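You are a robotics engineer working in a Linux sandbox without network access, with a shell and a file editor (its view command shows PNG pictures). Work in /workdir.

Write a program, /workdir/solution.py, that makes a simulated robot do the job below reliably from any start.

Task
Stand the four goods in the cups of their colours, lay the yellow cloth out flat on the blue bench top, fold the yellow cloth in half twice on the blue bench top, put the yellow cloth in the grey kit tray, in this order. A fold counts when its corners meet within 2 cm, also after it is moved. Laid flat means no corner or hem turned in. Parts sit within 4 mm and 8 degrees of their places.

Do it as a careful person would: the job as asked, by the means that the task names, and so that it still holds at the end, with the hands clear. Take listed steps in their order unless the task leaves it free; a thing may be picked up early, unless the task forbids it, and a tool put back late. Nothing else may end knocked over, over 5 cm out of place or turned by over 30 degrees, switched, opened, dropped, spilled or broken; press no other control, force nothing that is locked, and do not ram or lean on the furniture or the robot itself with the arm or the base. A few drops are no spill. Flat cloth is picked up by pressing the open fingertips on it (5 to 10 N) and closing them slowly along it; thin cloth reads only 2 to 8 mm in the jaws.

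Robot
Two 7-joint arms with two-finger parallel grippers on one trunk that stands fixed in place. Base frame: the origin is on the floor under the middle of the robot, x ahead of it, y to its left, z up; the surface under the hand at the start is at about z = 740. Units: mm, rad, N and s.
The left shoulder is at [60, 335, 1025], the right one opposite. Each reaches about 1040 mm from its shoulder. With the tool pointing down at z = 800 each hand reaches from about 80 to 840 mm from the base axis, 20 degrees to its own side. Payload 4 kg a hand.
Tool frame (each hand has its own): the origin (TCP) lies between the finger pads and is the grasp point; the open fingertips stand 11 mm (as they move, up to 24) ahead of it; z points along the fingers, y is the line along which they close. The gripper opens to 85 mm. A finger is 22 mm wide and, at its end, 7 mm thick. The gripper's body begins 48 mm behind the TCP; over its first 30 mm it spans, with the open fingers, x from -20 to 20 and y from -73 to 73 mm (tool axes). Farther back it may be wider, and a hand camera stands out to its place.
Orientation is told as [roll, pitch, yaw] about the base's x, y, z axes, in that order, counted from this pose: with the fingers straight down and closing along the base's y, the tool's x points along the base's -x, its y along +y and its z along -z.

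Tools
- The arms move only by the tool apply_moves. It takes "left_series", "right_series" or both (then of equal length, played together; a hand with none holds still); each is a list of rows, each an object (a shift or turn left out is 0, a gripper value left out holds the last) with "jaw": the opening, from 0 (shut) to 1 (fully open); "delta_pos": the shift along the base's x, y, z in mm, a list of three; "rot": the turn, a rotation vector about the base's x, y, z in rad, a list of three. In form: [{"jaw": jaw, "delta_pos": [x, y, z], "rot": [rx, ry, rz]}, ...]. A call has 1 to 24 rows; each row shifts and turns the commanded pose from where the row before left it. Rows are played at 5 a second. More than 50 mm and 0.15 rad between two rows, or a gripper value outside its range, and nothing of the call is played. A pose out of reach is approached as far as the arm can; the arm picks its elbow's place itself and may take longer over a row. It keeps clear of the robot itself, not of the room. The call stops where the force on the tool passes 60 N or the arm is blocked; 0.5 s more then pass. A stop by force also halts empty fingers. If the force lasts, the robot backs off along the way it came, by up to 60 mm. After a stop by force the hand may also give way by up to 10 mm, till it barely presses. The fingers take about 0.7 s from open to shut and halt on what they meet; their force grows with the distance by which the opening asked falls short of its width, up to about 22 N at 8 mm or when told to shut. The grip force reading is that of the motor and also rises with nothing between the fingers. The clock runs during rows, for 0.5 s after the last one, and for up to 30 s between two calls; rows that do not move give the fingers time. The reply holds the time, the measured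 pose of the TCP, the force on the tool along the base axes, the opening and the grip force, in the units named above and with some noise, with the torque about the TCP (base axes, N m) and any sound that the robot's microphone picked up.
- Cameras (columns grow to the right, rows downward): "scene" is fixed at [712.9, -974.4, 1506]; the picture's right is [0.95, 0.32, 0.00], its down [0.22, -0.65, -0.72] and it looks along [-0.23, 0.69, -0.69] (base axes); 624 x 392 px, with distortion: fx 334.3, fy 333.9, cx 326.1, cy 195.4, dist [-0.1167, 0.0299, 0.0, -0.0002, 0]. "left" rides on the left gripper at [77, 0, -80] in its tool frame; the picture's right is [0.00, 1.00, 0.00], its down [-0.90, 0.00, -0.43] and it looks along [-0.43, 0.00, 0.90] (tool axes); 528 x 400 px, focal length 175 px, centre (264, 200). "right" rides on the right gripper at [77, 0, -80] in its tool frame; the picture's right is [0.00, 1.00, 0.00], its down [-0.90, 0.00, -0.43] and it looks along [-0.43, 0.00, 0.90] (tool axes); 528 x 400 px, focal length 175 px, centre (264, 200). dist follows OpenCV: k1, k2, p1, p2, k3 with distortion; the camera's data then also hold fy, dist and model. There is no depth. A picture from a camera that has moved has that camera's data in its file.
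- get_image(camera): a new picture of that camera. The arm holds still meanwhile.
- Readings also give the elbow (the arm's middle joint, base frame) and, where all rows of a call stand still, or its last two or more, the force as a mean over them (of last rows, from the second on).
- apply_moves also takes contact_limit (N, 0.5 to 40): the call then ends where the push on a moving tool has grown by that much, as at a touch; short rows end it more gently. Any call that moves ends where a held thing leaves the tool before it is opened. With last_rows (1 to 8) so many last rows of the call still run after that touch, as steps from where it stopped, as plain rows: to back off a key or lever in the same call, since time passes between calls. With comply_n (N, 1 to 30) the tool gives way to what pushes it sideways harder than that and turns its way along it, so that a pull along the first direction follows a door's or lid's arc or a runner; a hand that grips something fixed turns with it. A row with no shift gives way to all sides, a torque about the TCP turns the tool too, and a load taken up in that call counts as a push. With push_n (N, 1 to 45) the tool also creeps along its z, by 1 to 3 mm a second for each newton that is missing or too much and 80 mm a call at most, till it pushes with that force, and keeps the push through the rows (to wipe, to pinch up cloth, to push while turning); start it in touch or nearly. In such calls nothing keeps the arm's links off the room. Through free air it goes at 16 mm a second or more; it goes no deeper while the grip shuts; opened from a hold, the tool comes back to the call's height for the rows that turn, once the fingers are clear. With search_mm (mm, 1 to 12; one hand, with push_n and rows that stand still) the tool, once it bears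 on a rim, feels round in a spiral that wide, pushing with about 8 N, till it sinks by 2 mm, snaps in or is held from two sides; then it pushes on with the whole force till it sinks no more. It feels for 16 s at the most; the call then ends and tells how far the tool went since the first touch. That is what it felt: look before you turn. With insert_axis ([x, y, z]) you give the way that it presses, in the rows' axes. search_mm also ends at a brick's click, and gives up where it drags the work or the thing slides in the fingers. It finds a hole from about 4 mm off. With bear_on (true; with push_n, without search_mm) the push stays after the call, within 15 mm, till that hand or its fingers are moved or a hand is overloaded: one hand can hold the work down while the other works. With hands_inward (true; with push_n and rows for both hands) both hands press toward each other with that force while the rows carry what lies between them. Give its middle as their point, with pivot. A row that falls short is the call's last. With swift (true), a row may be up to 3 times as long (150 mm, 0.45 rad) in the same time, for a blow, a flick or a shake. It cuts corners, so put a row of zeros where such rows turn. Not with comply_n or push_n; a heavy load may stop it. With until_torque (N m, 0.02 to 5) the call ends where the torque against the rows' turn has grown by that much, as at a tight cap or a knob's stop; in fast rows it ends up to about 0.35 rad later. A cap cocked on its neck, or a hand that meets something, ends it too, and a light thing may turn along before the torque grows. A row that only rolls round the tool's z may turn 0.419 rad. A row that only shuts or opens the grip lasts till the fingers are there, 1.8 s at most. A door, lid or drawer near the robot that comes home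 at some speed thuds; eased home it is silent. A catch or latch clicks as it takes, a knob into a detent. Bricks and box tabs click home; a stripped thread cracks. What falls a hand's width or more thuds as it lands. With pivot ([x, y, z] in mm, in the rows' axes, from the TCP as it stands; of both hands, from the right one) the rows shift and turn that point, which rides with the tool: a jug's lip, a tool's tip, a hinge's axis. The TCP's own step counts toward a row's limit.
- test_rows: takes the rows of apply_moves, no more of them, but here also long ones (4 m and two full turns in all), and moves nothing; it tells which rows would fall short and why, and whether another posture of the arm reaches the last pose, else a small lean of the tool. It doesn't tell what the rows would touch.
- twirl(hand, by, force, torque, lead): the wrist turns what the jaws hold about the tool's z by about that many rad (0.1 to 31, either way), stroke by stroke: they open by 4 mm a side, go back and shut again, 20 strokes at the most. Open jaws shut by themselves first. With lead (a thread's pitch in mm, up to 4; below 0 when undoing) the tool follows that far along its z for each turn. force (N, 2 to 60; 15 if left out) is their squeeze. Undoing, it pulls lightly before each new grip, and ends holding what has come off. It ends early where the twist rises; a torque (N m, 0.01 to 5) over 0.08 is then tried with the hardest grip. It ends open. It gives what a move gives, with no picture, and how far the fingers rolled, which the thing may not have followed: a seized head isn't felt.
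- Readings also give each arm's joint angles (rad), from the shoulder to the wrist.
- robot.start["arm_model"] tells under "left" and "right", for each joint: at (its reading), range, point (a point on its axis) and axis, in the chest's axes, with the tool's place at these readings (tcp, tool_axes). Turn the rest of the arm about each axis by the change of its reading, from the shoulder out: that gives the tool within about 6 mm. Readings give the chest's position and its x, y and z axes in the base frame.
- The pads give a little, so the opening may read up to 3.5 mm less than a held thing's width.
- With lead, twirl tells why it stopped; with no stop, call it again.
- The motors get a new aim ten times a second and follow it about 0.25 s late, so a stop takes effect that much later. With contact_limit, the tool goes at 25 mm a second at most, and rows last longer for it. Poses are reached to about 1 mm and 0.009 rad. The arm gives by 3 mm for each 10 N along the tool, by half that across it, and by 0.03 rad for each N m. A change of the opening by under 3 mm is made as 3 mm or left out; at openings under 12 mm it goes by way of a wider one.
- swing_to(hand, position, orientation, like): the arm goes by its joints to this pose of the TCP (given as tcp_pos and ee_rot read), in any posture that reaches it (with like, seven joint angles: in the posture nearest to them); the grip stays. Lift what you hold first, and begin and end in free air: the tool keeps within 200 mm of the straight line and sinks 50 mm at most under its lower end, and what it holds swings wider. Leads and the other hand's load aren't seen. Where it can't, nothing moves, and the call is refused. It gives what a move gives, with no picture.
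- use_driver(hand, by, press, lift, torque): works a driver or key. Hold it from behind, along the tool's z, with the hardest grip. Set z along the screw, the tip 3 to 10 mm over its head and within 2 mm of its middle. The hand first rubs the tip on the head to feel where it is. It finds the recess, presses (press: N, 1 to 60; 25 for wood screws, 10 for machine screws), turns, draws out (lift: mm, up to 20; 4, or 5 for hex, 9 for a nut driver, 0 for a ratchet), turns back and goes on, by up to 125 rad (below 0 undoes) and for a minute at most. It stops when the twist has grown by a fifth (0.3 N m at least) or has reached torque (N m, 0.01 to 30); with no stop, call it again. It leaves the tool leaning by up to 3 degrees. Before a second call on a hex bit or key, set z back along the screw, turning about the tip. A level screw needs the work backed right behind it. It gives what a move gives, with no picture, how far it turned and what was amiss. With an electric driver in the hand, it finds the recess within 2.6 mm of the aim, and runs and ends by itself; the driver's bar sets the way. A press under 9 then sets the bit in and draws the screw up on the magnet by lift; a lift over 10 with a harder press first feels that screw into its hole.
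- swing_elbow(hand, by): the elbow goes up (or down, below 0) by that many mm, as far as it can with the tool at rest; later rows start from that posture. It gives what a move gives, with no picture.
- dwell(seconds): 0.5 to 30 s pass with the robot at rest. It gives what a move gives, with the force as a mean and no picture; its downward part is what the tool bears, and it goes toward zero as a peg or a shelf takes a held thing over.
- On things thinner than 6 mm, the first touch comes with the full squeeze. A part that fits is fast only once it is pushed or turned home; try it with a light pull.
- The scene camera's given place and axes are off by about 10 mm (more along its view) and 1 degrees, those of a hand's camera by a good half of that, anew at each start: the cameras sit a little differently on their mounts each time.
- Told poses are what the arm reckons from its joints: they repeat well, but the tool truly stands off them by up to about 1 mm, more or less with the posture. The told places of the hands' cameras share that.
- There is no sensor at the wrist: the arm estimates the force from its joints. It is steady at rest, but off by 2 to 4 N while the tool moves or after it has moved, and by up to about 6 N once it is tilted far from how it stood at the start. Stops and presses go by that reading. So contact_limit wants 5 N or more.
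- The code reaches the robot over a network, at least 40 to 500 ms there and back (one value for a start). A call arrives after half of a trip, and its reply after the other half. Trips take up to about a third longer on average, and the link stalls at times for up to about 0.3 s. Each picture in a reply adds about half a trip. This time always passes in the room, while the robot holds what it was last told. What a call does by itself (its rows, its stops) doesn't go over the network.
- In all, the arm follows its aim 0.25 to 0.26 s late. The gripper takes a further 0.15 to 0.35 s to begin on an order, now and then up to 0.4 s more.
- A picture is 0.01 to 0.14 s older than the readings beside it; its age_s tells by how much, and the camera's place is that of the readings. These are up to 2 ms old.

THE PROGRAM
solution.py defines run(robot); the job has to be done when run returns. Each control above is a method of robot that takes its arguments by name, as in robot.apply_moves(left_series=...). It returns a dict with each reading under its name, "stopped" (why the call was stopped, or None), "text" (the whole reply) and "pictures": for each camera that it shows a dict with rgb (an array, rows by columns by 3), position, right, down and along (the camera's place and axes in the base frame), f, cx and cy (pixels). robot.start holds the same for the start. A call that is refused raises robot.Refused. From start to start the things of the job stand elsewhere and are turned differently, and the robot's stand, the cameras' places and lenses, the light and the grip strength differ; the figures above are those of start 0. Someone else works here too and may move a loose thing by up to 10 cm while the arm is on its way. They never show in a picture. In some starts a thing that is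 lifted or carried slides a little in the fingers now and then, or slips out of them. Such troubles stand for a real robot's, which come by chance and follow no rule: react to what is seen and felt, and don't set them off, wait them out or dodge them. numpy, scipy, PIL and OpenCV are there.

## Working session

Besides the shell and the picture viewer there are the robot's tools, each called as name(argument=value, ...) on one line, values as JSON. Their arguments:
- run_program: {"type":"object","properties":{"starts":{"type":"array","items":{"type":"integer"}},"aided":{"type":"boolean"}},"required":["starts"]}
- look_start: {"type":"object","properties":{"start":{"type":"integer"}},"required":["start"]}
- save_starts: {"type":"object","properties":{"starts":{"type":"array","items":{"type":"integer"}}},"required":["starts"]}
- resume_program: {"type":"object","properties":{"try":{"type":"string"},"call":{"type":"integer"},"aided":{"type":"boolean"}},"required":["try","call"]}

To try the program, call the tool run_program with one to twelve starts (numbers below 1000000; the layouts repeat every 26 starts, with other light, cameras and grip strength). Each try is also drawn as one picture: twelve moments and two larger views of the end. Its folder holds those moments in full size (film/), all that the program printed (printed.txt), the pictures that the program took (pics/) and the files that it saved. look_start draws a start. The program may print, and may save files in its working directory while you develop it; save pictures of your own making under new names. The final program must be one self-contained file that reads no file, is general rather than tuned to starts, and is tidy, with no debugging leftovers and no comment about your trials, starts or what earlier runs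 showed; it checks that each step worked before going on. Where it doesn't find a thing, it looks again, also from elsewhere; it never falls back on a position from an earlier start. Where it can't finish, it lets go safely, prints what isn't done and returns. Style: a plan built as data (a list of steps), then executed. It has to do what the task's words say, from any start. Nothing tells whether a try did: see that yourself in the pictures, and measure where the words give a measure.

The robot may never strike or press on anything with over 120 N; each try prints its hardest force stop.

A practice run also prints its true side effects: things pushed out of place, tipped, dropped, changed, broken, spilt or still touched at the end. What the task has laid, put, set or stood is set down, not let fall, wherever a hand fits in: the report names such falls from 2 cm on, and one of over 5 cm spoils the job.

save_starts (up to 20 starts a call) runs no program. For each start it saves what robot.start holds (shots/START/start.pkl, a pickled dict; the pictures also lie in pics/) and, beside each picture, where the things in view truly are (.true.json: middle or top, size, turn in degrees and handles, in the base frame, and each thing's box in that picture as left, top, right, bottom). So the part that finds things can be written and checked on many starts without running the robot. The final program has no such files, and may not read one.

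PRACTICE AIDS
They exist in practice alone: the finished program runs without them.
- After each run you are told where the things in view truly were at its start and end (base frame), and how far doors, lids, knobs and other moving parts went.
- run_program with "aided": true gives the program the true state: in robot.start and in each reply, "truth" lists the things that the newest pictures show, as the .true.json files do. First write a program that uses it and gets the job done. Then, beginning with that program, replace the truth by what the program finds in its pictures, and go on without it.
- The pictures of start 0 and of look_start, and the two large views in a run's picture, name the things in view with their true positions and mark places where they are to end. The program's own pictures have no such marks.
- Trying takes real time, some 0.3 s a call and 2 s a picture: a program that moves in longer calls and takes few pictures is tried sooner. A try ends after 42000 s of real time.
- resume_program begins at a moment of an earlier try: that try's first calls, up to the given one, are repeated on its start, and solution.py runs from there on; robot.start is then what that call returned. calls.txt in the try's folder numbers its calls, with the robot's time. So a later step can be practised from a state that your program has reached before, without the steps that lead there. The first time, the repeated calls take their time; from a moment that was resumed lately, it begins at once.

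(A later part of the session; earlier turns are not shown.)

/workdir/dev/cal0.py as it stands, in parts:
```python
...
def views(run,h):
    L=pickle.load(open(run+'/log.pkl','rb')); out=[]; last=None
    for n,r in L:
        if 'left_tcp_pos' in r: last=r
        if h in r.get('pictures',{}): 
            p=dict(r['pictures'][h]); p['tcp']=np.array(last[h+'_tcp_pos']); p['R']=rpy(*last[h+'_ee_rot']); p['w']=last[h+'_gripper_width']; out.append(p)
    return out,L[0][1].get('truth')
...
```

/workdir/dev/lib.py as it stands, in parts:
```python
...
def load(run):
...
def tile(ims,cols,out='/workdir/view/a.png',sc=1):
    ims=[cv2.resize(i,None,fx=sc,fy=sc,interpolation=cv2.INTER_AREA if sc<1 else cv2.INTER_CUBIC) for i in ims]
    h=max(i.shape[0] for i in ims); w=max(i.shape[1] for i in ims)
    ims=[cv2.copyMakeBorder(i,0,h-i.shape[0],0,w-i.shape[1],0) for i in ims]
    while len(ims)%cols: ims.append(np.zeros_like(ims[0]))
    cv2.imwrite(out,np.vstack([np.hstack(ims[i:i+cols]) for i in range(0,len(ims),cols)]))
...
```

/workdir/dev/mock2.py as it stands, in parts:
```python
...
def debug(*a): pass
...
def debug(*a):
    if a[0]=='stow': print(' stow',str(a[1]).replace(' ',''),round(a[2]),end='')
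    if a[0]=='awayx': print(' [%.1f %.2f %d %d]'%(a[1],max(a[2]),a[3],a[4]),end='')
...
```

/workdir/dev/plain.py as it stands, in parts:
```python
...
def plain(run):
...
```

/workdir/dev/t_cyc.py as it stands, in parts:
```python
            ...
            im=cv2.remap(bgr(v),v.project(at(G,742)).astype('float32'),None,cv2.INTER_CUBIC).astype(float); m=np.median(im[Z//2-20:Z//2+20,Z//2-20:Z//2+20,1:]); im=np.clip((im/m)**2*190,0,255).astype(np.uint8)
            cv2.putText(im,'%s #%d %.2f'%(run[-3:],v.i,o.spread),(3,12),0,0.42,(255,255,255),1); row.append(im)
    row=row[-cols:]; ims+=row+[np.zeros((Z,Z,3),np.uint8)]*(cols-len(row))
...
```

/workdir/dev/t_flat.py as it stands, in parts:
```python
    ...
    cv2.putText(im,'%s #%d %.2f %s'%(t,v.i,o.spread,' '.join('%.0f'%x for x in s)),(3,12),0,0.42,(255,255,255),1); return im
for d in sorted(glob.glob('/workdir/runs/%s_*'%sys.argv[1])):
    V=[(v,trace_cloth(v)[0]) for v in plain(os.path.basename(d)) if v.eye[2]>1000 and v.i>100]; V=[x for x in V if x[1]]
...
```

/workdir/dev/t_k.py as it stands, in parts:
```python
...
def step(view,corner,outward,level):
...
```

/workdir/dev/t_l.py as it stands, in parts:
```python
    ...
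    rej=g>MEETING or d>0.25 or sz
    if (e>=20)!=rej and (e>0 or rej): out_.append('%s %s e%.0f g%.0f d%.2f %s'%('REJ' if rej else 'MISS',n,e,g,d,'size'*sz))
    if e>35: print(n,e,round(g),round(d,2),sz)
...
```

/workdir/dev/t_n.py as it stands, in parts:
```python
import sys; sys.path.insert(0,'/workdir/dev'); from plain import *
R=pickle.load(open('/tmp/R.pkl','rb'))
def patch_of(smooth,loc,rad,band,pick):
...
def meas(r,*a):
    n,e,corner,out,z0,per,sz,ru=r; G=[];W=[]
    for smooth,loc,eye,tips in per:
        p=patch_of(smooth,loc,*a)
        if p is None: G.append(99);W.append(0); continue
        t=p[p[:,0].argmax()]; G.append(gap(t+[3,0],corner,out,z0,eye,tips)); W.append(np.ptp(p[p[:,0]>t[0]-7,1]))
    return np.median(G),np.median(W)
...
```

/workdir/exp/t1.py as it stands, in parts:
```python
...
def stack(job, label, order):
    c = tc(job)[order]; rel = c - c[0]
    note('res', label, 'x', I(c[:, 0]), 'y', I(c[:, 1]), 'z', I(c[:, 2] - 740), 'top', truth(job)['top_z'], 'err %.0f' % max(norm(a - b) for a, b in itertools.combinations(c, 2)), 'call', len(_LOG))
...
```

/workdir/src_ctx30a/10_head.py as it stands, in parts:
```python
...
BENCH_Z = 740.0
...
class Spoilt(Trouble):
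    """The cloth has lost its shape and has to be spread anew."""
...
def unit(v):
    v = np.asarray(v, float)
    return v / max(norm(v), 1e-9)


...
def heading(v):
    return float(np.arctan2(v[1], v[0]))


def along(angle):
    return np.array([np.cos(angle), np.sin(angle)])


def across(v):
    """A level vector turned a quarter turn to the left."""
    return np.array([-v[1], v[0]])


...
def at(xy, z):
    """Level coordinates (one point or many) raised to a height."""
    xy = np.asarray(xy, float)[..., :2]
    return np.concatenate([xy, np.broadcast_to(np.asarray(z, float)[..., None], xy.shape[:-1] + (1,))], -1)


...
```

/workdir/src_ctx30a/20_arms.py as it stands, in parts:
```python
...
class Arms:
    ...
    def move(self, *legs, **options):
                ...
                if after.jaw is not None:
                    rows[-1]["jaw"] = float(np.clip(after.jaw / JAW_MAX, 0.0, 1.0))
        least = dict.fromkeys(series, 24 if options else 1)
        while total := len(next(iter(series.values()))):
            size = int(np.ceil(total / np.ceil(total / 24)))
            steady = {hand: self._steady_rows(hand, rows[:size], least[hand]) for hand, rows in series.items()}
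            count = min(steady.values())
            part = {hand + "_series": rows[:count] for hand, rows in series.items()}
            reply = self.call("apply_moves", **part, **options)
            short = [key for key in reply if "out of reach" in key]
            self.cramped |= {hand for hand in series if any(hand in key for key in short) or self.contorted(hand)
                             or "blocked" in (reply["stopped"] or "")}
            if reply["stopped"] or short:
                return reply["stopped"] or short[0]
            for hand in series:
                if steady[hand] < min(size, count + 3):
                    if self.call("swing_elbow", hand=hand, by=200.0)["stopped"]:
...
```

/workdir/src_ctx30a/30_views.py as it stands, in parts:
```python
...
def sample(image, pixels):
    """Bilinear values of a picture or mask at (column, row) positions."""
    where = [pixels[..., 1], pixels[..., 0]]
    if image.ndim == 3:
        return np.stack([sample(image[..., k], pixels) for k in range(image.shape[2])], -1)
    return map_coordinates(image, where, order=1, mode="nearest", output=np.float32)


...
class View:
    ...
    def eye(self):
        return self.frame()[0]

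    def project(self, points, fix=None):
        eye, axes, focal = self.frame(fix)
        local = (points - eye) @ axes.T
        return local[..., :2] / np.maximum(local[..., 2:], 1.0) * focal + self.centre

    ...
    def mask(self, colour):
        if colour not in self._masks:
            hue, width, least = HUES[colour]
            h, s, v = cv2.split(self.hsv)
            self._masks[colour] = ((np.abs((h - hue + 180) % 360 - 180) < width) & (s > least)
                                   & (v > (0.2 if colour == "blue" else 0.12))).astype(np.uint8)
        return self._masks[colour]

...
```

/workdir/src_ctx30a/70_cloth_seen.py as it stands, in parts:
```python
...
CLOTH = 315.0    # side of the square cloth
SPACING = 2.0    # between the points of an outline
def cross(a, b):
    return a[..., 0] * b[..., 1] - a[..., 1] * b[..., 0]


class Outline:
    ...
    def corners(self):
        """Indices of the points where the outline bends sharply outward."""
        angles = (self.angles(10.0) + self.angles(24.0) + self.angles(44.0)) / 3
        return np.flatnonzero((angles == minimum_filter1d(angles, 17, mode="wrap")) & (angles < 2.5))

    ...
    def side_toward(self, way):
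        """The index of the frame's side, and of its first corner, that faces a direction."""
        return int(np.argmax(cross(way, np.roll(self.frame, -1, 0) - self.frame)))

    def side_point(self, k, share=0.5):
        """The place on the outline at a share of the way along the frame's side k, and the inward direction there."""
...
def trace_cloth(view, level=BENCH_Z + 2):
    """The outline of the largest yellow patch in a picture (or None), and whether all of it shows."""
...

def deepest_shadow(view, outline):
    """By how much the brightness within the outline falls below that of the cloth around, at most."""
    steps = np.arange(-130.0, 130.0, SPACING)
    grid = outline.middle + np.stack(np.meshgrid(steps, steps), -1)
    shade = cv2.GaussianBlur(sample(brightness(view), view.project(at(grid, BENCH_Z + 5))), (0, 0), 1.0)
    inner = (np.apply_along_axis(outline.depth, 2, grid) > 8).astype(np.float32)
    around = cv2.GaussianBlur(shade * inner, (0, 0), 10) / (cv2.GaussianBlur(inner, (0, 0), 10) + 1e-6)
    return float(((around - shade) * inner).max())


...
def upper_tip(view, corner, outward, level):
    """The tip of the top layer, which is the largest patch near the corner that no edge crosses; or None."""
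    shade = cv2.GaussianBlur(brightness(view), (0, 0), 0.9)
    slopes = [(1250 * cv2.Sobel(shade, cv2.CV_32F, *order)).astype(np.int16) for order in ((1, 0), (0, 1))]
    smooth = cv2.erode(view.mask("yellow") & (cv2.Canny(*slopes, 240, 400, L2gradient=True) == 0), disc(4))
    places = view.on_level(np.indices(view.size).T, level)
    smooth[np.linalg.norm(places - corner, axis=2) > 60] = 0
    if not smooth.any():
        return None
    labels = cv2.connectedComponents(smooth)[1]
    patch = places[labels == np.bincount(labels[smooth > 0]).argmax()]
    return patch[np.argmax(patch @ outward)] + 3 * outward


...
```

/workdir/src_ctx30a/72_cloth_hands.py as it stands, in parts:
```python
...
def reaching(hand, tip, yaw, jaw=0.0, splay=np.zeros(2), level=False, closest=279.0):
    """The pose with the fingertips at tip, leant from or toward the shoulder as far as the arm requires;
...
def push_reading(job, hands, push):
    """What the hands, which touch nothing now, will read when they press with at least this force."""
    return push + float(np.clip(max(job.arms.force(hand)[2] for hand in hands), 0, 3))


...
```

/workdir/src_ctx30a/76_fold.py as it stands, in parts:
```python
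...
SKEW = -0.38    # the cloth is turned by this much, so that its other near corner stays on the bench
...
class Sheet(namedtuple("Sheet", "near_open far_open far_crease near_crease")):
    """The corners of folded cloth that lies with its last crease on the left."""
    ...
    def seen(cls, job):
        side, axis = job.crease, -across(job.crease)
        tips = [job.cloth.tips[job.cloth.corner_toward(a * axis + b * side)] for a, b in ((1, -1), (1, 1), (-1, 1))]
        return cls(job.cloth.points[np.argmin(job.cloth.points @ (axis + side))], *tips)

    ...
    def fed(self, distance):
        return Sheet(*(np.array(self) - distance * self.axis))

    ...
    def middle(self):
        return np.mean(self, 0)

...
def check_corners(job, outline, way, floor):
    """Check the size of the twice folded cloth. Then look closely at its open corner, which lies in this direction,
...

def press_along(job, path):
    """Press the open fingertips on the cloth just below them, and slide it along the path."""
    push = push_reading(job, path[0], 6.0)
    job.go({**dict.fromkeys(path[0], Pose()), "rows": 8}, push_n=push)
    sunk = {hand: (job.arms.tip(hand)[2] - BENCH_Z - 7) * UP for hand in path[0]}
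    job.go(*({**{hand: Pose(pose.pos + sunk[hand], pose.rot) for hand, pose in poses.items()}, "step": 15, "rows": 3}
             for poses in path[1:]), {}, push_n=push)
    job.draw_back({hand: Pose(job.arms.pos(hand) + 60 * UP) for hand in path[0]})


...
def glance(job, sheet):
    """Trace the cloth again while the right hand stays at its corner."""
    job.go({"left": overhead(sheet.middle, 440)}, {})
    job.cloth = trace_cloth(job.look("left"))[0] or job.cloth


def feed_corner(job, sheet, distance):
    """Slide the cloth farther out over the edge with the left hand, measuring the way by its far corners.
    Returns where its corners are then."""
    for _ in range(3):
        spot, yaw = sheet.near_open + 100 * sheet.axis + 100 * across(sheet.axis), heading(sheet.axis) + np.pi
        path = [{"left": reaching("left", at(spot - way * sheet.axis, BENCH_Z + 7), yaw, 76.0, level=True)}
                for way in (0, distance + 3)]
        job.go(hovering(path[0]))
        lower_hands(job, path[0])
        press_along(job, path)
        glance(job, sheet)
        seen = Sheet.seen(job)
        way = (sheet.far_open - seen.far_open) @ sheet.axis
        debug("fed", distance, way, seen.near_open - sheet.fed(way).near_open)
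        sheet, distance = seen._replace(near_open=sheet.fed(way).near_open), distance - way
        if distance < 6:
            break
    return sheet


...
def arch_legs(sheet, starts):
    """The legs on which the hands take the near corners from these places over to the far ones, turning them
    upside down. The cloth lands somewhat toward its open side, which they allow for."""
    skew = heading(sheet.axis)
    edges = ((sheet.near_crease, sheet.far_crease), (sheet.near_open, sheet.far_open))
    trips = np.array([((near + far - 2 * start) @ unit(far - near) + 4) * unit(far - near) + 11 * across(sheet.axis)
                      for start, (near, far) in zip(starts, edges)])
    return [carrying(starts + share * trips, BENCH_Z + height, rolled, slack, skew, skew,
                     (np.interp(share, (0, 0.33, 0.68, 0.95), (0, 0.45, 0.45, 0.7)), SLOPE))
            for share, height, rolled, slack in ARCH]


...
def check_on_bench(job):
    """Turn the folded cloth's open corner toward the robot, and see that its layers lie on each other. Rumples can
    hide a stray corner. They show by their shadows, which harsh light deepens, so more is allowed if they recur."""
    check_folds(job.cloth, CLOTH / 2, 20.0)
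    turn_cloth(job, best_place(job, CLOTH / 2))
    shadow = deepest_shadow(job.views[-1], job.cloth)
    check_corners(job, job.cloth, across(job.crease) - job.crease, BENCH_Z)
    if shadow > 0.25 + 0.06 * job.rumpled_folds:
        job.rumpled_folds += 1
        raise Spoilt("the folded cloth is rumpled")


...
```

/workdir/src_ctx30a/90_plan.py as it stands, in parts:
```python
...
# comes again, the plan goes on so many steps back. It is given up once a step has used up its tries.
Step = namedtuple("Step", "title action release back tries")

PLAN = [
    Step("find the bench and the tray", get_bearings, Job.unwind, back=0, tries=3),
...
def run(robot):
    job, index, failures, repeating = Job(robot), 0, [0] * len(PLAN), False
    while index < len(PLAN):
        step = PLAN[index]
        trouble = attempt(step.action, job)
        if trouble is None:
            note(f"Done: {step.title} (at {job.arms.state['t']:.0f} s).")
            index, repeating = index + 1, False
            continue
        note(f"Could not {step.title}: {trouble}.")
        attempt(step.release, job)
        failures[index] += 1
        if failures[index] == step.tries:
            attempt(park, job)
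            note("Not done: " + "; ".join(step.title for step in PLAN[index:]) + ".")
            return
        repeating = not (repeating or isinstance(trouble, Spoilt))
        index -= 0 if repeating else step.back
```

```bash
cd /workdir; cat > dev/t_o.py <<'E'
import sys; sys.path.insert(0,'/workdir/dev'); from plain import *
R={r[0]:r for r in pickle.load(open('/tmp/R.pkl','rb'))}
from t_n import meas
class J: pass
def edge(v,y):
    xs=np.arange(150,450,1.0); E=[]
    for dy in (130,150,170):
        q=v.project(at(np.c_[xs,0*xs+y+dy],740)); b=sample(v.mask('blue').astype(np.float32),q)>0.5
        if b.any(): E.append(xs[b.argmax()])
    return np.median(E) if E else np.nan
ims=[]
for d in sorted(glob.glob('/workdir/runs/%s_*'%sys.argv[1])):
    run=os.path.basename(d); V=plain(run); s=run[-3:]
    B=sorted(int(k[4:]) for k in R if k[:4]==s+'b' and R[k][1] in (-1,40))
    for b in B:
        k=[v.i for v in V].index(b); seq=[]; out=None; after=False
        for v in [V[k-1]]+V[k+3:]:
            o,_=trace_cloth(v)
            if v.hand=='right':
                if after and len(seq)>n0: 
                    t=[kk for kk in R if kk[:4]==s+'t' and 0<int(kk[4:])-v.i<16]
                    out='e%.0f g%.0f'%(R[t[0]][1],meas(R[t[0]],60,99,(12,35))[0]) if t else 'SIZE'; break
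                after=True; n0=len(seq); continue
            if o is None or not 0.18<o.spread<0.33 or v.i>b+110: break
            j=J(); j.cloth=o; j.crease=o.side_point(o.side_toward(across(along(SKEW))))[1]; sh=Sheet.seen(j)
            seq.append((heading(sh.axis),sh.near_crease[0]-edge(v,o.middle[1]),sh.near_open[0]-edge(v,o.middle[1]),edge(v,o.middle[1]),sh.near_open[1],heading(sh.far_crease-sh.near_crease)))
        if out: print(s,b,'g%2.0f'%meas(R['%sb%d'%(s,b)],60,99,(12,35))[0],'near %.0f y %.0f'%seq[n0-1][3:5],'| h %.2f c %.0f o %.0f |'%seq[n0-1][:3],' '.join('h %.2f c %.0f;'%(q[0],q[1]) for q in seq[n0:]),'=>',out)
E
(python3 dev/t_o.py 109 > /tmp/o109 &  python3 dev/t_o.py 110 > /tmp/o110; wait); cat /tmp/o109 /tmp/o110
```

```text
193 438 g15 near 413 y 85 | h 2.76 c 130 o 178 | h 2.75 c 118; => SIZE
193 729 g17 near 414 y 89 | h 2.76 c 126 o 177 | h 2.73 c 106; => e15 g14
194 364 g 6 near 324 y 197 | h 2.74 c 116 o 175 | h 2.73 c 100; => e15 g15
195 898 g 3 near 363 y 89 | h 2.77 c 123 o 175 | h 2.75 c 106; => e19 g14
196 333 g15 near 353 y 84 | h 2.77 c 124 o 176 | h 2.80 c 119; h 2.80 c 111; => e13 g10
197 549 g23 near 312 y 200 | h 2.78 c 120 o 173 | h 2.78 c 106; => e42 g13
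198 302 g 0 near 222 y 258 | h 2.76 c 122 o 173 | h 2.78 c 117; h 2.78 c 110; => e14 g15
199 346 g13 near 317 y 205 | h 2.78 c 119 o 171 | h 2.78 c 104; => e-1 g19
199 570 g12 near 318 y 193 | h 2.75 c 117 o 178 | h 2.75 c 98; => e19 g16
200 326 g 5 near 204 y 261 | h 2.77 c 130 o 177 | h 2.75 c 117; => e15 g13
201 535 g 5 near 417 y 98 | h 2.75 c 127 o 175 | h 2.72 c 111; => e-1 g24
201 862 g12 near 418 y 92 | h 2.76 c 115 o 172 | h 2.82 c 106; => e13 g14
202 402 g12 near 315 y 199 | h 2.78 c 118 o 170 | h 2.82 c 112; h 2.85 c 112; h 2.87 c 111; => e-1 g18
202 1124 g 5 near 317 y 197 | h 2.76 c 119 o 174 | h 2.79 c 105; => e-1 g32
202 1742 g29 near 317 y 172 | h 2.76 c 115 o 169 | h 2.81 c 107; => e50 g20
203 431 g 8 near 411 y 90 | h 2.76 c 122 o 174 | h 2.76 c 107; => e19 g17
204 482 g 8 near 373 y 112 | h 2.77 c 123 o 176 | h 2.76 c 105; => e17 g12
205 300 g 7 near 219 y 256 | h 2.80 c 123 o 172 | h 2.80 c 110; => e8 g7
206 1056 g12 near 215 y 255 | h 2.77 c 116 o 170 | h 2.86 c 116; h 2.88 c 104; => SIZE
206 1412 g17 near 215 y 255 | h 2.75 c 121 o 162 | h 2.78 c 113; h 2.80 c 115; => SIZE
206 1755 g 6 near 213 y 255 | h 2.78 c 127 o 174 | h 2.84 c 122; h 2.89 c 120; h 2.93 c 118; => SIZE
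206 1968 g14 near 212 y 257 | h 2.77 c 128 o 178 | h 2.77 c 116; => e24 g22
207 291 g11 near 221 y 255 | h 2.78 c 121 o 169 | h 2.81 c 114; h 2.83 c 111; => e18 g15
208 457 g13 near 275 y 207 | h 2.77 c 119 o 175 | h 2.76 c 104; => e16 g14
209 327 g 6 near 423 y 98 | h 2.77 c 129 o 180 | h 2.77 c 111; => SIZE
209 651 g 7 near 422 y 84 | h 2.74 c 125 o 180 | h 2.76 c 108; => e8 g8
210 430 g 8 near 319 y 208 | h 2.77 c 123 o 180 | h 2.76 c 105; => e-1 g18
210 1039 g 2 near 321 y 207 | h 2.77 c 121 o 172 | h 2.78 c 104; => e25 g17
211 458 g 5 near 368 y 77 | h 2.75 c 117 o 171 | h 2.74 c 101; => e13 g14
212 863 g 4 near 370 y 92 | h 2.75 c 126 o 179 | h 2.75 c 114; => e-1 g21
212 1372 g10 near 371 y 88 | h 2.76 c 119 o 174 | h 2.77 c 103; => e17 g15
213 450 g 5 near 416 y 82 | h 2.76 c 127 o 176 | h 2.75 c 112; => e14 g15
218 1481 g 8 near 222 y 271 | h 2.78 c 122 o 175 | h 2.78 c 110; => e-1 g27
```

```bash
cd /workdir; cat > dev/t_p.py <<'E'
import sys; sys.path.insert(0,'/workdir/dev'); from plain import *
ims=[]; cache={}; Z=310
for arg in sys.argv[1:]:
    run,a,b=arg.split(':'); run=run.replace('_','_start'); V=cache.setdefault(run,cache.get(run) or plain(run)); row=[]; m0=None
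    for v in V:
        if int(a)<=v.i<=int(b) and v.eye[2]>980 and v.hand=='left':
            o,whole=trace_cloth(v)
            if o is None or not 0.15<o.spread<0.35 or o.middle[1]<0: continue
            if m0 is None: m0=o.middle-[25,25]
            h=150; g=np.linspace(h,-h,Z); G=np.stack(np.meshgrid(g,g,indexing='ij'),-1)+m0
            im=cv2.remap(bgr(v),v.project(at(G,742)).astype('float32'),None,cv2.INTER_CUBIC)
            cv2.putText(im,'%s #%d %.2f'%(run[-3:],v.i,o.spread),(3,12),0,0.42,(255,255,255),1); row.append(im)
    row=row[:6]; ims+=row+[np.zeros((Z,Z,3),np.uint8)]*(6-len(row))
tile(ims,6)
E
python3 dev/t_p.py 110_206:1078:1135 110_206:1434:1490 110_206:1777:1840 109_202:424:465; sed -n 1777,1830p runs/110_start206/calls.txt | tr '\n' ';' | sed 's/  */ /g; s/apply_moves//g; s/ s //g'
```

```text
1777 4226.6swing_elbow;1778 4228.1swing_elbow;1779 4229.3;1780 4231.3;1781 4232.7;1782 4235.1;1783 4237.7;1784 4242.8;1785 4243.1get_image;1786 4247.4;1787 4249.4;1788 4250.8;1789 4253.2;1790 4255.8;1791 4260.8;1792 4261.1get_image;1793 4263.5;1794 4263.8get_image;1795 4266.6;1796 4266.9get_image;1797 4269.9;1798 4270.2get_image;1799 4273.2;1800 4273.5get_image;1801 4277.6;1802 4279.8;1803 4288.2;1804 4292.4;1805 4296.3;1806 4297.9;1807 4299.4;1808 4300.7;1809 4304.2;1810 4304.5get_image;1811 4311.1;1812 4313.3;1813 4315.8;1814 4319.2;1815 4322.6;1816 4324.0;1817 4325.0;1818 4327.1;1819 4328.5swing_elbow;1820 4332.1;1821 4332.4get_image;1822 4337.3;1823 4338.7swing_elbow;1824 4340.5;1825 4342.5;1826 4344.9;1827 4347.9;1828 4349.2;1829 4350.3;1830 4354.9;
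```

View /workdir/view/a.png

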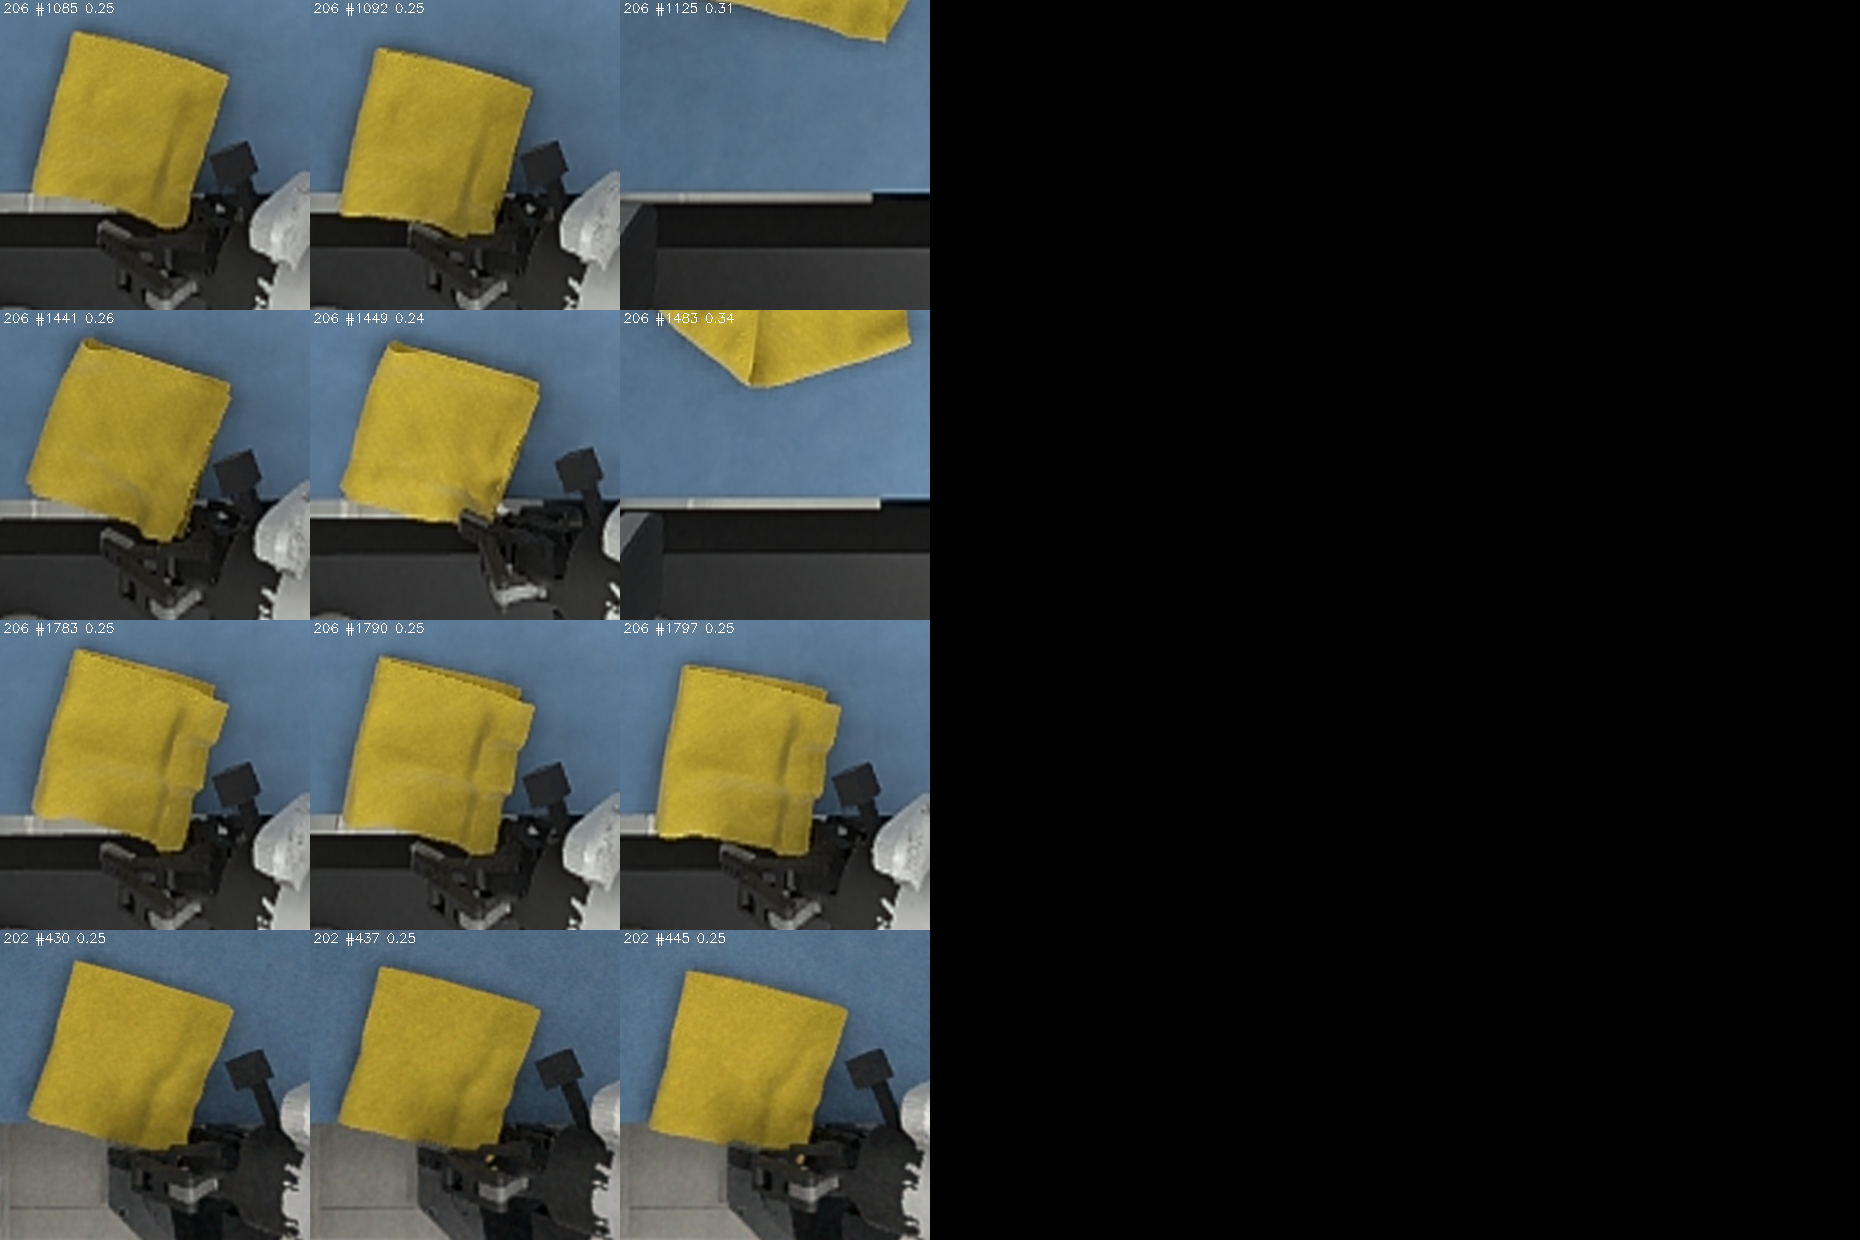

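```bash
cd /workdir; grep -n "rumpled_folds\|press_along\|deepest_shadow" src/*.py exp/dbg.py exp/near.py | cut -c1-170; cat > /tmp/e.py <<'E'
import sys; sys.path.insert(0,'/workdir/dev'); from ed import Ed
with Ed('src/70_cloth_seen.py') as e:
    e.rep('''def deepest_shadow(view, outline):
    """By how much the brightness within the outline falls below that of the cloth around, at most."""''','''def shaded_area(view, outline):
    """How many square mm within the outline are much darker than the cloth around them."""''')
    e.rep('return float(((around - shade) * inner).max())','return float(((around - shade) * inner > 0.22).sum() * SPACING ** 2)')
    e.rep('''    """The tip of the top layer, which is the largest patch near the corner that no edge crosses; or None."""''','''    """The tip of the top layer, or None. That layer is the patch that runs from the cloth's middle toward the corner
    without an edge across it. If it ends bluntly, its tip is curled back."""''')
    e.rep('''    if not smooth.any():
        return None
    labels = cv2.connectedComponents(smooth)[1]
    patch = places[labels == np.bincount(labels[smooth > 0]).argmax()]
    return patch[np.argmax(patch @ outward)] + 3 * outward
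''','''    inner = (smooth > 0) & (np.abs(cross(outward, places - corner)) < 12) & ((corner - places) @ outward > 35)
    if not inner.any():
        return None
    labels = cv2.connectedComponents(smooth)[1]
    patch = places[labels == np.bincount(labels[inner]).argmax()]
    end = patch[np.argmax(patch @ outward)]
    width = np.ptp(cross(outward, patch[(end - patch) @ outward < 7]))
    return end + (3 - max(width / 2 - 12, 0)) * outward
''')
with Ed('src/76_fold.py') as e:
    e.rep('''def press_along(job, path):
    """Press the open fingertips on the cloth just below them, and slide it along the path."""
    push = push_reading(job, path[0], 6.0)''','''def press_along(job, path, push=6.0):
    """Press the open fingertips on the cloth just below them, and slide it along the path."""
    push = push_reading(job, path[0], push)''')
    e.rep('''measuring the way by its far corners.
    Returns where its corners are then."""
    for _ in range(3):
        spot, yaw = sheet.near_open + 100 * sheet.axis + 100 * across(sheet.axis), heading(sheet.axis) + np.pi
        path = [{"left": reaching("left", at(spot - way * sheet.axis, BENCH_Z + 7), yaw, 76.0, level=True)}
                for way in (0, distance + 3)]
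''','''measuring the way by its far corners.
    If its open side lags, further strokes make up for that. Returns where its corners are then."""
    lags = np.full(2, distance)
    for push in (6.0, 9.0, 9.0):
        spot, yaw = sheet.near_open + 100 * sheet.axis + 100 * across(sheet.axis), heading(sheet.axis) + np.pi
        stroke = np.interp(100, (0, CLOTH / 2), lags) + 3, (lags[1] - lags[0]) / (CLOTH / 2)
        path = [{"left": reaching("left", at(spot - way * sheet.axis, BENCH_Z + 7), yaw + angle, 76.0, level=True)}
                for way, angle in ((0, 0), stroke)]
''')
    e.rep('''        press_along(job, path)
        glance(job, sheet)
        seen = Sheet.seen(job)
        way = (sheet.far_open - seen.far_open) @ sheet.axis
        debug("fed", distance, way, seen.near_open - sheet.fed(way).near_open)
        sheet, distance = seen._replace(near_open=sheet.fed(way).near_open), distance - way
        if distance < 6:
''','''        press_along(job, path, push)
        glance(job, sheet)
        seen = Sheet.seen(job)
        ways = np.array([sheet.far_open - seen.far_open, sheet.far_crease - seen.far_crease]) @ sheet.axis
        debug("fed", lags, ways)
        sheet, lags = seen._replace(near_open=sheet.fed(ways[0]).near_open), np.clip(lags - ways, 0, distance)
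        if lags[0] < 6:
''')
    e.rep('+ 4) * unit(far - near) + 11 * across','+ 6) * unit(far - near) + 10 * across')
    e.rep('''and see that its layers lie on each other. Rumples can
    hide a stray corner. They show by their shadows, which harsh light deepens, so more is allowed if they recur."""''','''and see that its layers lie on each other.
    Rumples, which can hide a stray corner, show by their shadows."""''')
    e.rep('''    shadow = deepest_shadow(job.views[-1], job.cloth)
    check_corners(job, job.cloth, across(job.crease) - job.crease, BENCH_Z)
    if shadow > 0.25 + 0.06 * job.rumpled_folds:
        job.rumpled_folds += 1
        raise Spoilt("the folded cloth is rumpled")
''','''    shadows = shaded_area(job.views[-1], job.cloth)
    check_corners(job, job.cloth, across(job.crease) - job.crease, BENCH_Z)
    if shadows > 300:
        raise Spoilt("the folded cloth is rumpled")
''')
with Ed('src/90_plan.py') as e:
    e.rep('''Step = namedtuple("Step", "title action release back tries")
''','''Step = namedtuple("Step", "title action release back tries")
PATIENCE = 2900.0    # seconds after which it is also given up rather than going back
''')
    e.rep('''        if failures[index] == step.tries:
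''','''        repeating = not (repeating or isinstance(trouble, Spoilt))
        back = 0 if repeating else step.back
        if failures[index] == step.tries or (back and job.arms.state["t"] > PATIENCE):
''')
    e.rep('''        repeating = not (repeating or isinstance(trouble, Spoilt))
        index -= 0 if repeating else step.back
''','''        index -= back
''')
E
python3 /tmp/e.py; sed -n '/^def run/,$p' src/90_plan.py; sed -n 1,25p dev/mock2.py | cut -c1-200; cat src/74_spread.py
```

```text
src/50_job.py:61:        self.missed_folds = self.rumpled_folds = 0
src/70_cloth_seen.py:156:def deepest_shadow(view, outline):
src/76_fold.py:184:def press_along(job, path):
src/76_fold.py:198:    press_along(job, path)
src/76_fold.py:251:        press_along(job, path)
src/76_fold.py:371:    shadow = deepest_shadow(job.views[-1], job.cloth)
src/76_fold.py:373:    if shadow > 0.25 + 0.06 * job.rumpled_folds:
src/76_fold.py:374:        job.rumpled_folds += 1
def run(robot):
    job, index, failures, repeating = Job(robot), 0, [0] * len(PLAN), False
    while index < len(PLAN):
        step = PLAN[index]
        trouble = attempt(step.action, job)
        if trouble is None:
            note(f"Done: {step.title} (at {job.arms.state['t']:.0f} s).")
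            index, repeating = index + 1, False
            continue
        note(f"Could not {step.title}: {trouble}.")
        attempt(step.release, job)
        failures[index] += 1
        repeating = not (repeating or isinstance(trouble, Spoilt))
        back = 0 if repeating else step.back
        if failures[index] == step.tries or (back and job.arms.state["t"] > PATIENCE):
            attempt(park, job)
            note("Not done: " + "; ".join(step.title for step in PLAN[index:]) + ".")
            return
        index -= back
# kinematic dry run of the cloth stage with scripted outlines: catches code errors, reports reach and arm gaps
import sys,os; os.chdir('/tmp'); src=open('/workdir/solution.py').read(); exec(compile(src,'solution.py','exec'))
def poly(P):
    P=np.array(P,float); return Outline(np.concatenate([np.linspace(a,b,60,endpoint=False) for a,b in zip(P,np.roll(P,-1,0))]))
def rect(c,d,l,w): return poly([c+d*a*l/2+across(d)*b*w/2 for a,b in ((-1,-1),(1,-1),(1,1),(-1,1))])
import pickle; MODEL=pickle.load(open('/workdir/dev/ik.pkl','rb'))[0]
class R:
    class Refused(Exception): pass
    def __init__(s):
        s.c={h:Chain(MODEL[h],[0,0,1025]) for h in HANDS}; s.q={h:s.c[h].at.copy() for h in HANDS}; s.swings=0
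        s.p={h:s.c[h].tcp+[0,0,1025] for h in HANDS}; s.r={h:np.array(MODEL[h]['tool_axes']).T for h in HANDS}; s.w={h:85.0 for h in HANDS}; s.start=s.read(); s.worst={}; s.rows=0
    def read(s):
        d={'stopped':None,'t':0,'arm_model':MODEL,'chest position':[0,0,1025]}
        for h in HANDS:
            d[h+'_tcp_pos']=s.p[h].tolist(); d[h+'_ee_rot']=Rotation.from_matrix(s.r[h]@FINGERS_DOWN).as_euler('xyz'); d[h+'_gripper_width']=max(s.w[h],4)
            d[h+'_joint angles']=s.q[h].tolist(); d[h+'_contact_force']=[0,0,0]; d[h+'_elbow']=s.c[h].frames(s.q[h])[0][3]
        return d
    def settle(s,h):
        c=s.c[h]; Q=np.eye(3)
        for own in turn(c.axes*(s.q[h]-c.at)[:,None]): Q=Q@own
        Q=Q@np.array(MODEL[h]['tool_axes']).T; s.q[h]=c.after(s.q[h],dict(delta_pos=s.p[h]-c.frames(s.q[h])[2],rot=Rotation.from_matrix(s.r[h]@Q.T).as_rotvec()))
    def swing_elbow(s,hand,by):
        c=s.c[hand]; s.swings+=1
        for _ in range(200):
            P,A,t=c.frames(s.q[hand]); n=np.linalg.svd(np.c_[np.cross(A,t-P)/1000,A].T)[2][-1]*0.03
# ---------------------------------------------------------------- spreading the cloth

# One lift and lay: by a "tip" alone, by the two ends of the "length", or by the corners of an "edge";
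# a "turn" is a lift by two opposite sides after which the cloth is laid the other side up.
Lift = namedtuple("Lift", "kind hold lay")


def tip_grip(outline, index, opening=48.0):
    """A grip that closes across a tip of the outline."""
    tip = outline.points[index]
    flanks = outline.points[(index + np.r_[-22:-8, 9:23]) % len(outline.points)]
    inward = unit(flanks.mean(0) - tip)
    return Grip(tip + 26 * inward, heading(inward), opening)


def flank_grip(outline, index, partner, opening):
    """A grip on the edge beside a tip, on the side that lies farther from the line to the partner tip."""
    points = outline.points
    flanks = [points[(index + way * np.array([26, 36, 46])) % len(points)][::way] for way in (1, -1)]
    axis = unit(points[partner] - points[index])
    before, place, after = max(flanks, key=lambda flank: abs(cross(axis, flank[1] - points[index])))
    inward = across(unit(after - before))
    return Grip(place + 12 * inward, heading(inward), opening)


def corner_grip(outline, index, partner, opening):
    """A grip at a corner that closes along the edge toward the partner corner, with the inner finger at rest."""
    if outline.angles(50.0)[index] < 1.2:
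        return tip_grip(outline, index)
    corner = outline.points[index]
    edge = unit(outline.points[partner] - corner)
    inward = across(edge) * np.sign(cross(edge, outline.middle - corner))
    xy = corner + edge * (opening / 2 + 5) + 11 * inward
    for _ in range(20):
        inner, outer = (outline.depth(xy + side * opening / 2 * edge) for side in (1, -1))
        if inner < 8:
            xy = xy + 1.5 * inward
        elif outer < 4:
            xy = xy + 1.5 * edge
    return Grip(xy, heading(inward), opening, opening / 2 * edge)


def edge_pairs(outline, last):
    """Pairs of corners, as (cost, first, second), ordered by how much they look like the ends of one of the
    cloth's own edges. What trailed in the last lay hung lowest, so it is a true corner."""
    points, angles = outline.points, outline.angles(30.0)
    ahead = points @ last.lay.direction if last else np.zeros(len(points))
    ahead = (ahead - ahead.min()) / (200 if outline.spread > 0.92 else 15)
    pairs = []
    for first, second in itertools.permutations(outline.corners, 2):
        chord = points[second] - points[first]
        offsets = cross(outline.between(first, second) - points[first], unit(chord))
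        if 210 < norm(chord) < 345 and offsets.max() < 70:
            cost = max(CLOTH - 5 - norm(chord), 3 * (norm(chord) - CLOTH - 8), 0) / 25
            cost += offsets.max() / 12 - offsets.min() / 25 + ahead[[first, second]].min()
            bluntness = np.maximum(np.abs(angles[[first, second]] - np.pi / 2) - 0.2, 0).sum()
            pairs.append((cost + bluntness * (2 if outline.spread > 0.6 else 1), first, second))
    return sorted(pairs)


def has_side_hem(outline, line):
    """Whether nearly flat cloth is narrower along a line than across it. Such a hem stays turned in while the cloth
    hangs from that line, so the cloth is laid askew, for the hands to reach one of its long edges next."""
    sides = np.roll(outline.sides, -outline.side_toward(across(line)))
    return outline.spread > 0.88 and sides[::2].mean() < sides[1::2].mean() - 15


def lift_by_two(job, kind, grips):
    """The lift by two grips, laid sideways on, or None if the arms cannot make it."""
    def lays_for(hold):
        body = cross(along(hold.heading), job.cloth.middle - hold.middle)
        signs = [np.sign(body) * (1 if kind == "turn" else -1)] if abs(body) > 40 else [1, -1]
        length = 230.0 if kind == "turn" else 295 * min(1.0, 295 / hold.span)
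        width, angles, drags = max(hold.span, CLOTH), [0, 0.3, -0.3], []
        if kind == "edge" and has_side_hem(job.cloth, along(hold.heading)):
            angles = [0.75, -0.75, 0.5, -0.5]
        elif kind == "edge" and job.cloth.spread > 0.8 and -1 in signs:
            drags = plan_drags(job, width, 305.0, (60, 35))
        headings = np.pi / 2 + np.array(angles)
        return drags + plan_landings(job, headings, hold.span, width, length, [460, 400, 340], signs)

    hold, lay, comfort = best_hold(job, grips, lays_for)
    debug("comfort", comfort)
    return Lift(kind, hold, lay) if comfort > 0 and hold.span > 165 else None


def side_grips(outline, k, share, inset, opening):
    """Grips that close along side k, at a share of its length, and along the opposite side, straight across."""
    return [Grip(point + inset * inward, heading(inward), opening)
            for point, inward in (outline.side_point(k, share), outline.side_point((k + 2) % 4, 1 - share))]


def lift_to_turn(job, way, opening):
    """The lift that turns the cloth over. It leaves a wide flap with the corner that lies in this direction on top."""
    k = job.cloth.corner_toward(way)
    options = sorted([(k, 0.22), ((k - 1) % 4, 0.78)], key=lambda side: abs(job.cloth.side_point(*side)[1][0]))
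    lifts = (lift_by_two(job, "turn", side_grips(job.cloth, *side, 12.0, opening)) for side in options)
    return next(filter(None, lifts), None)


def lift_by_edge(job, last, limit, opening):
    outline = job.cloth
    for cost, first, second in edge_pairs(outline, last)[:4]:
        debug("pair", cost, outline.points[first].round(), outline.points[second].round())
        grips = [corner_grip(outline, first, second, opening), corner_grip(outline, second, first, opening)]
        lift = cost < limit and lift_by_two(job, "edge", grips)
        if lift:
            lift.hold.slack = np.clip(CLOTH - 8 - norm(outline.points[first] - outline.points[second]), 0, 14)
            return lift
    return None


def lift_by_length(job, last, opening):
    """One grip is taken beside the blunter end, so that the two free corners do not come to lie on each other."""
    outline, points = job.cloth, job.cloth.points
    distances = np.linalg.norm(points[:, None] - points, axis=2)
    ends = np.unravel_index(distances.argmax(), distances.shape)
    if distances.max() < 290:
        return None
    if last.kind == "tip":
        sharp, blunt = sorted(ends, key=lambda end: -points[end] @ last.lay.direction)
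    else:
        sharp, blunt = sorted(ends, key=lambda end: outline.angles(60.0)[end])
    second = flank_grip(outline, blunt, sharp, opening) if distances.max() > 350 else tip_grip(outline, blunt)
    return lift_by_two(job, "length", [tip_grip(outline, sharp), second])


def lift_by_tip(job, last, opening, skip):
    """The lift by the tip that trailed last, else by another one, else by a place within the outline,
    leaving out so many that have failed. Folded cloth is first taken by the corner of its top layer alone."""
    outline = job.cloth
    merits = np.linalg.norm(outline.points - outline.middle, axis=1) - 12 * outline.angles(24.0)
    if last:
        merits -= outline.points @ last.lay.direction
    tips = sorted({*outline.corners, merits.argmax()}, key=lambda index: -merits[index])
    grips = [tip_grip(outline, index, opening) for index in tips[:4]]
    grips += [Grip((point + outline.middle) / 2, job.tray.yaw + twist, opening)
              for point in [outline.middle, *outline.points[tips[:4]]] for twist in (0, np.pi / 2)]
    if job.loose_corner is not None and outline.spread < 0.33:
        inward = unit(outline.middle - job.loose_corner)
        grips[:0] = [Grip(job.loose_corner + inset * inward, heading(inward), opening - 12) for inset in (45, 70, 95)]
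    lays = plan_landings(job, [0.0, -0.5], 0.0, 220, 410.0, [490, 450, 410], [1])
    holds = (best_hold(job, [grip], lambda _: lays) for grip in grips if outline.depth(grip.xy) > 0)
    lifts = list(itertools.islice((Lift("tip", hold, lay) for hold, lay, comfort in holds if comfort > -5), skip + 1))
    if not lifts:
        raise Trouble("the cloth lies out of reach")
    return lifts[skip % len(lifts)]


def next_lift(job, history, misses, blunt):
    """Choose how to lift the cloth next. Hung from one tip, it shows a true corner; hung by its length, a second
    one next to it; hung by these two, it opens. A narrow grip takes the top layer alone but may miss."""
    spread, last, kinds = job.cloth.spread, (history or [None])[-1], [lift.kind for lift in history]
    opening = (44.0 if spread > 0.85 else 40.0 if spread > 0.56 else 36.0) + 5 * min(misses, 4)
    lift = blunt and lift_to_turn(job, blunt[0], opening)
    patience = 9 if spread > 0.8 else 6
    if spread > 0.56 and kinds[-patience:] != ["edge"] * patience or kinds[-1:] == ["length"]:
        lift = lift or lift_by_edge(job, last, 9.0, opening)
    elif kinds[-1:] != ["edge"]:
        lift = lift_by_edge(job, last, 1.2, opening)
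    # Where the first rounds have not opened the cloth, it is hung from two tips in turn.
    second_tip = kinds.count("tip") > 2 and kinds[-1] == "tip" != kinds[-2]
    if not lift and kinds[-1:] != ["length"] and "tip" in kinds[-3:] and not second_tip:
        lift = lift_by_length(job, last, opening)
    return lift or lift_by_tip(job, last, (40.0 if kinds.count("tip") > 1 else 48.0) + 6 * min(misses, 5), misses // 2)


def spread_cloth(job):
    """Lift and lay the cloth, each time by better corners, and smooth it until it lies flat and ready to fold."""
    history, misses = [], 0
    for _ in range(40):
        try:
            look_at_cloth(job)
            last = history[-1] if history else None
            turns, blunt = [lift.kind for lift in history].count("turn"), None
            if not last or last.kind != "turn":
                blunt = smooth_cloth(job, last.lay.direction if last else along(0.0), UPRIGHT + max(turns - 1, 0))
            if blunt == [] and plan_first_fold(job):
                return
            lift = next_lift(job, history, misses, blunt)
            debug_hold(lift.hold, lift.lay, lift.kind)
            if not pinch(job, lift.hold):
                misses += 1
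                continue
            hang_and_lay(job, lift.hold, lift.lay)
            open_hands(job, {hand: SIDE[hand] * norm(grip.draw) * along(lift.lay.heading)
                             for hand, grip in lift.hold.grips.items()}, 56.0)
            history, misses, job.loose_corner = history + [lift], 0, None
            job.cloth_place = lift.lay.end - (205 if lift.kind == "tip" else 140) * lift.lay.direction
        except Trouble as trouble:
            note(f"The cloth needs another try: {trouble}.")
            free_hands(job)
            history, misses = [], misses + 1
            if misses > 7:
                break
    raise Trouble("the cloth does not lie flat")
```

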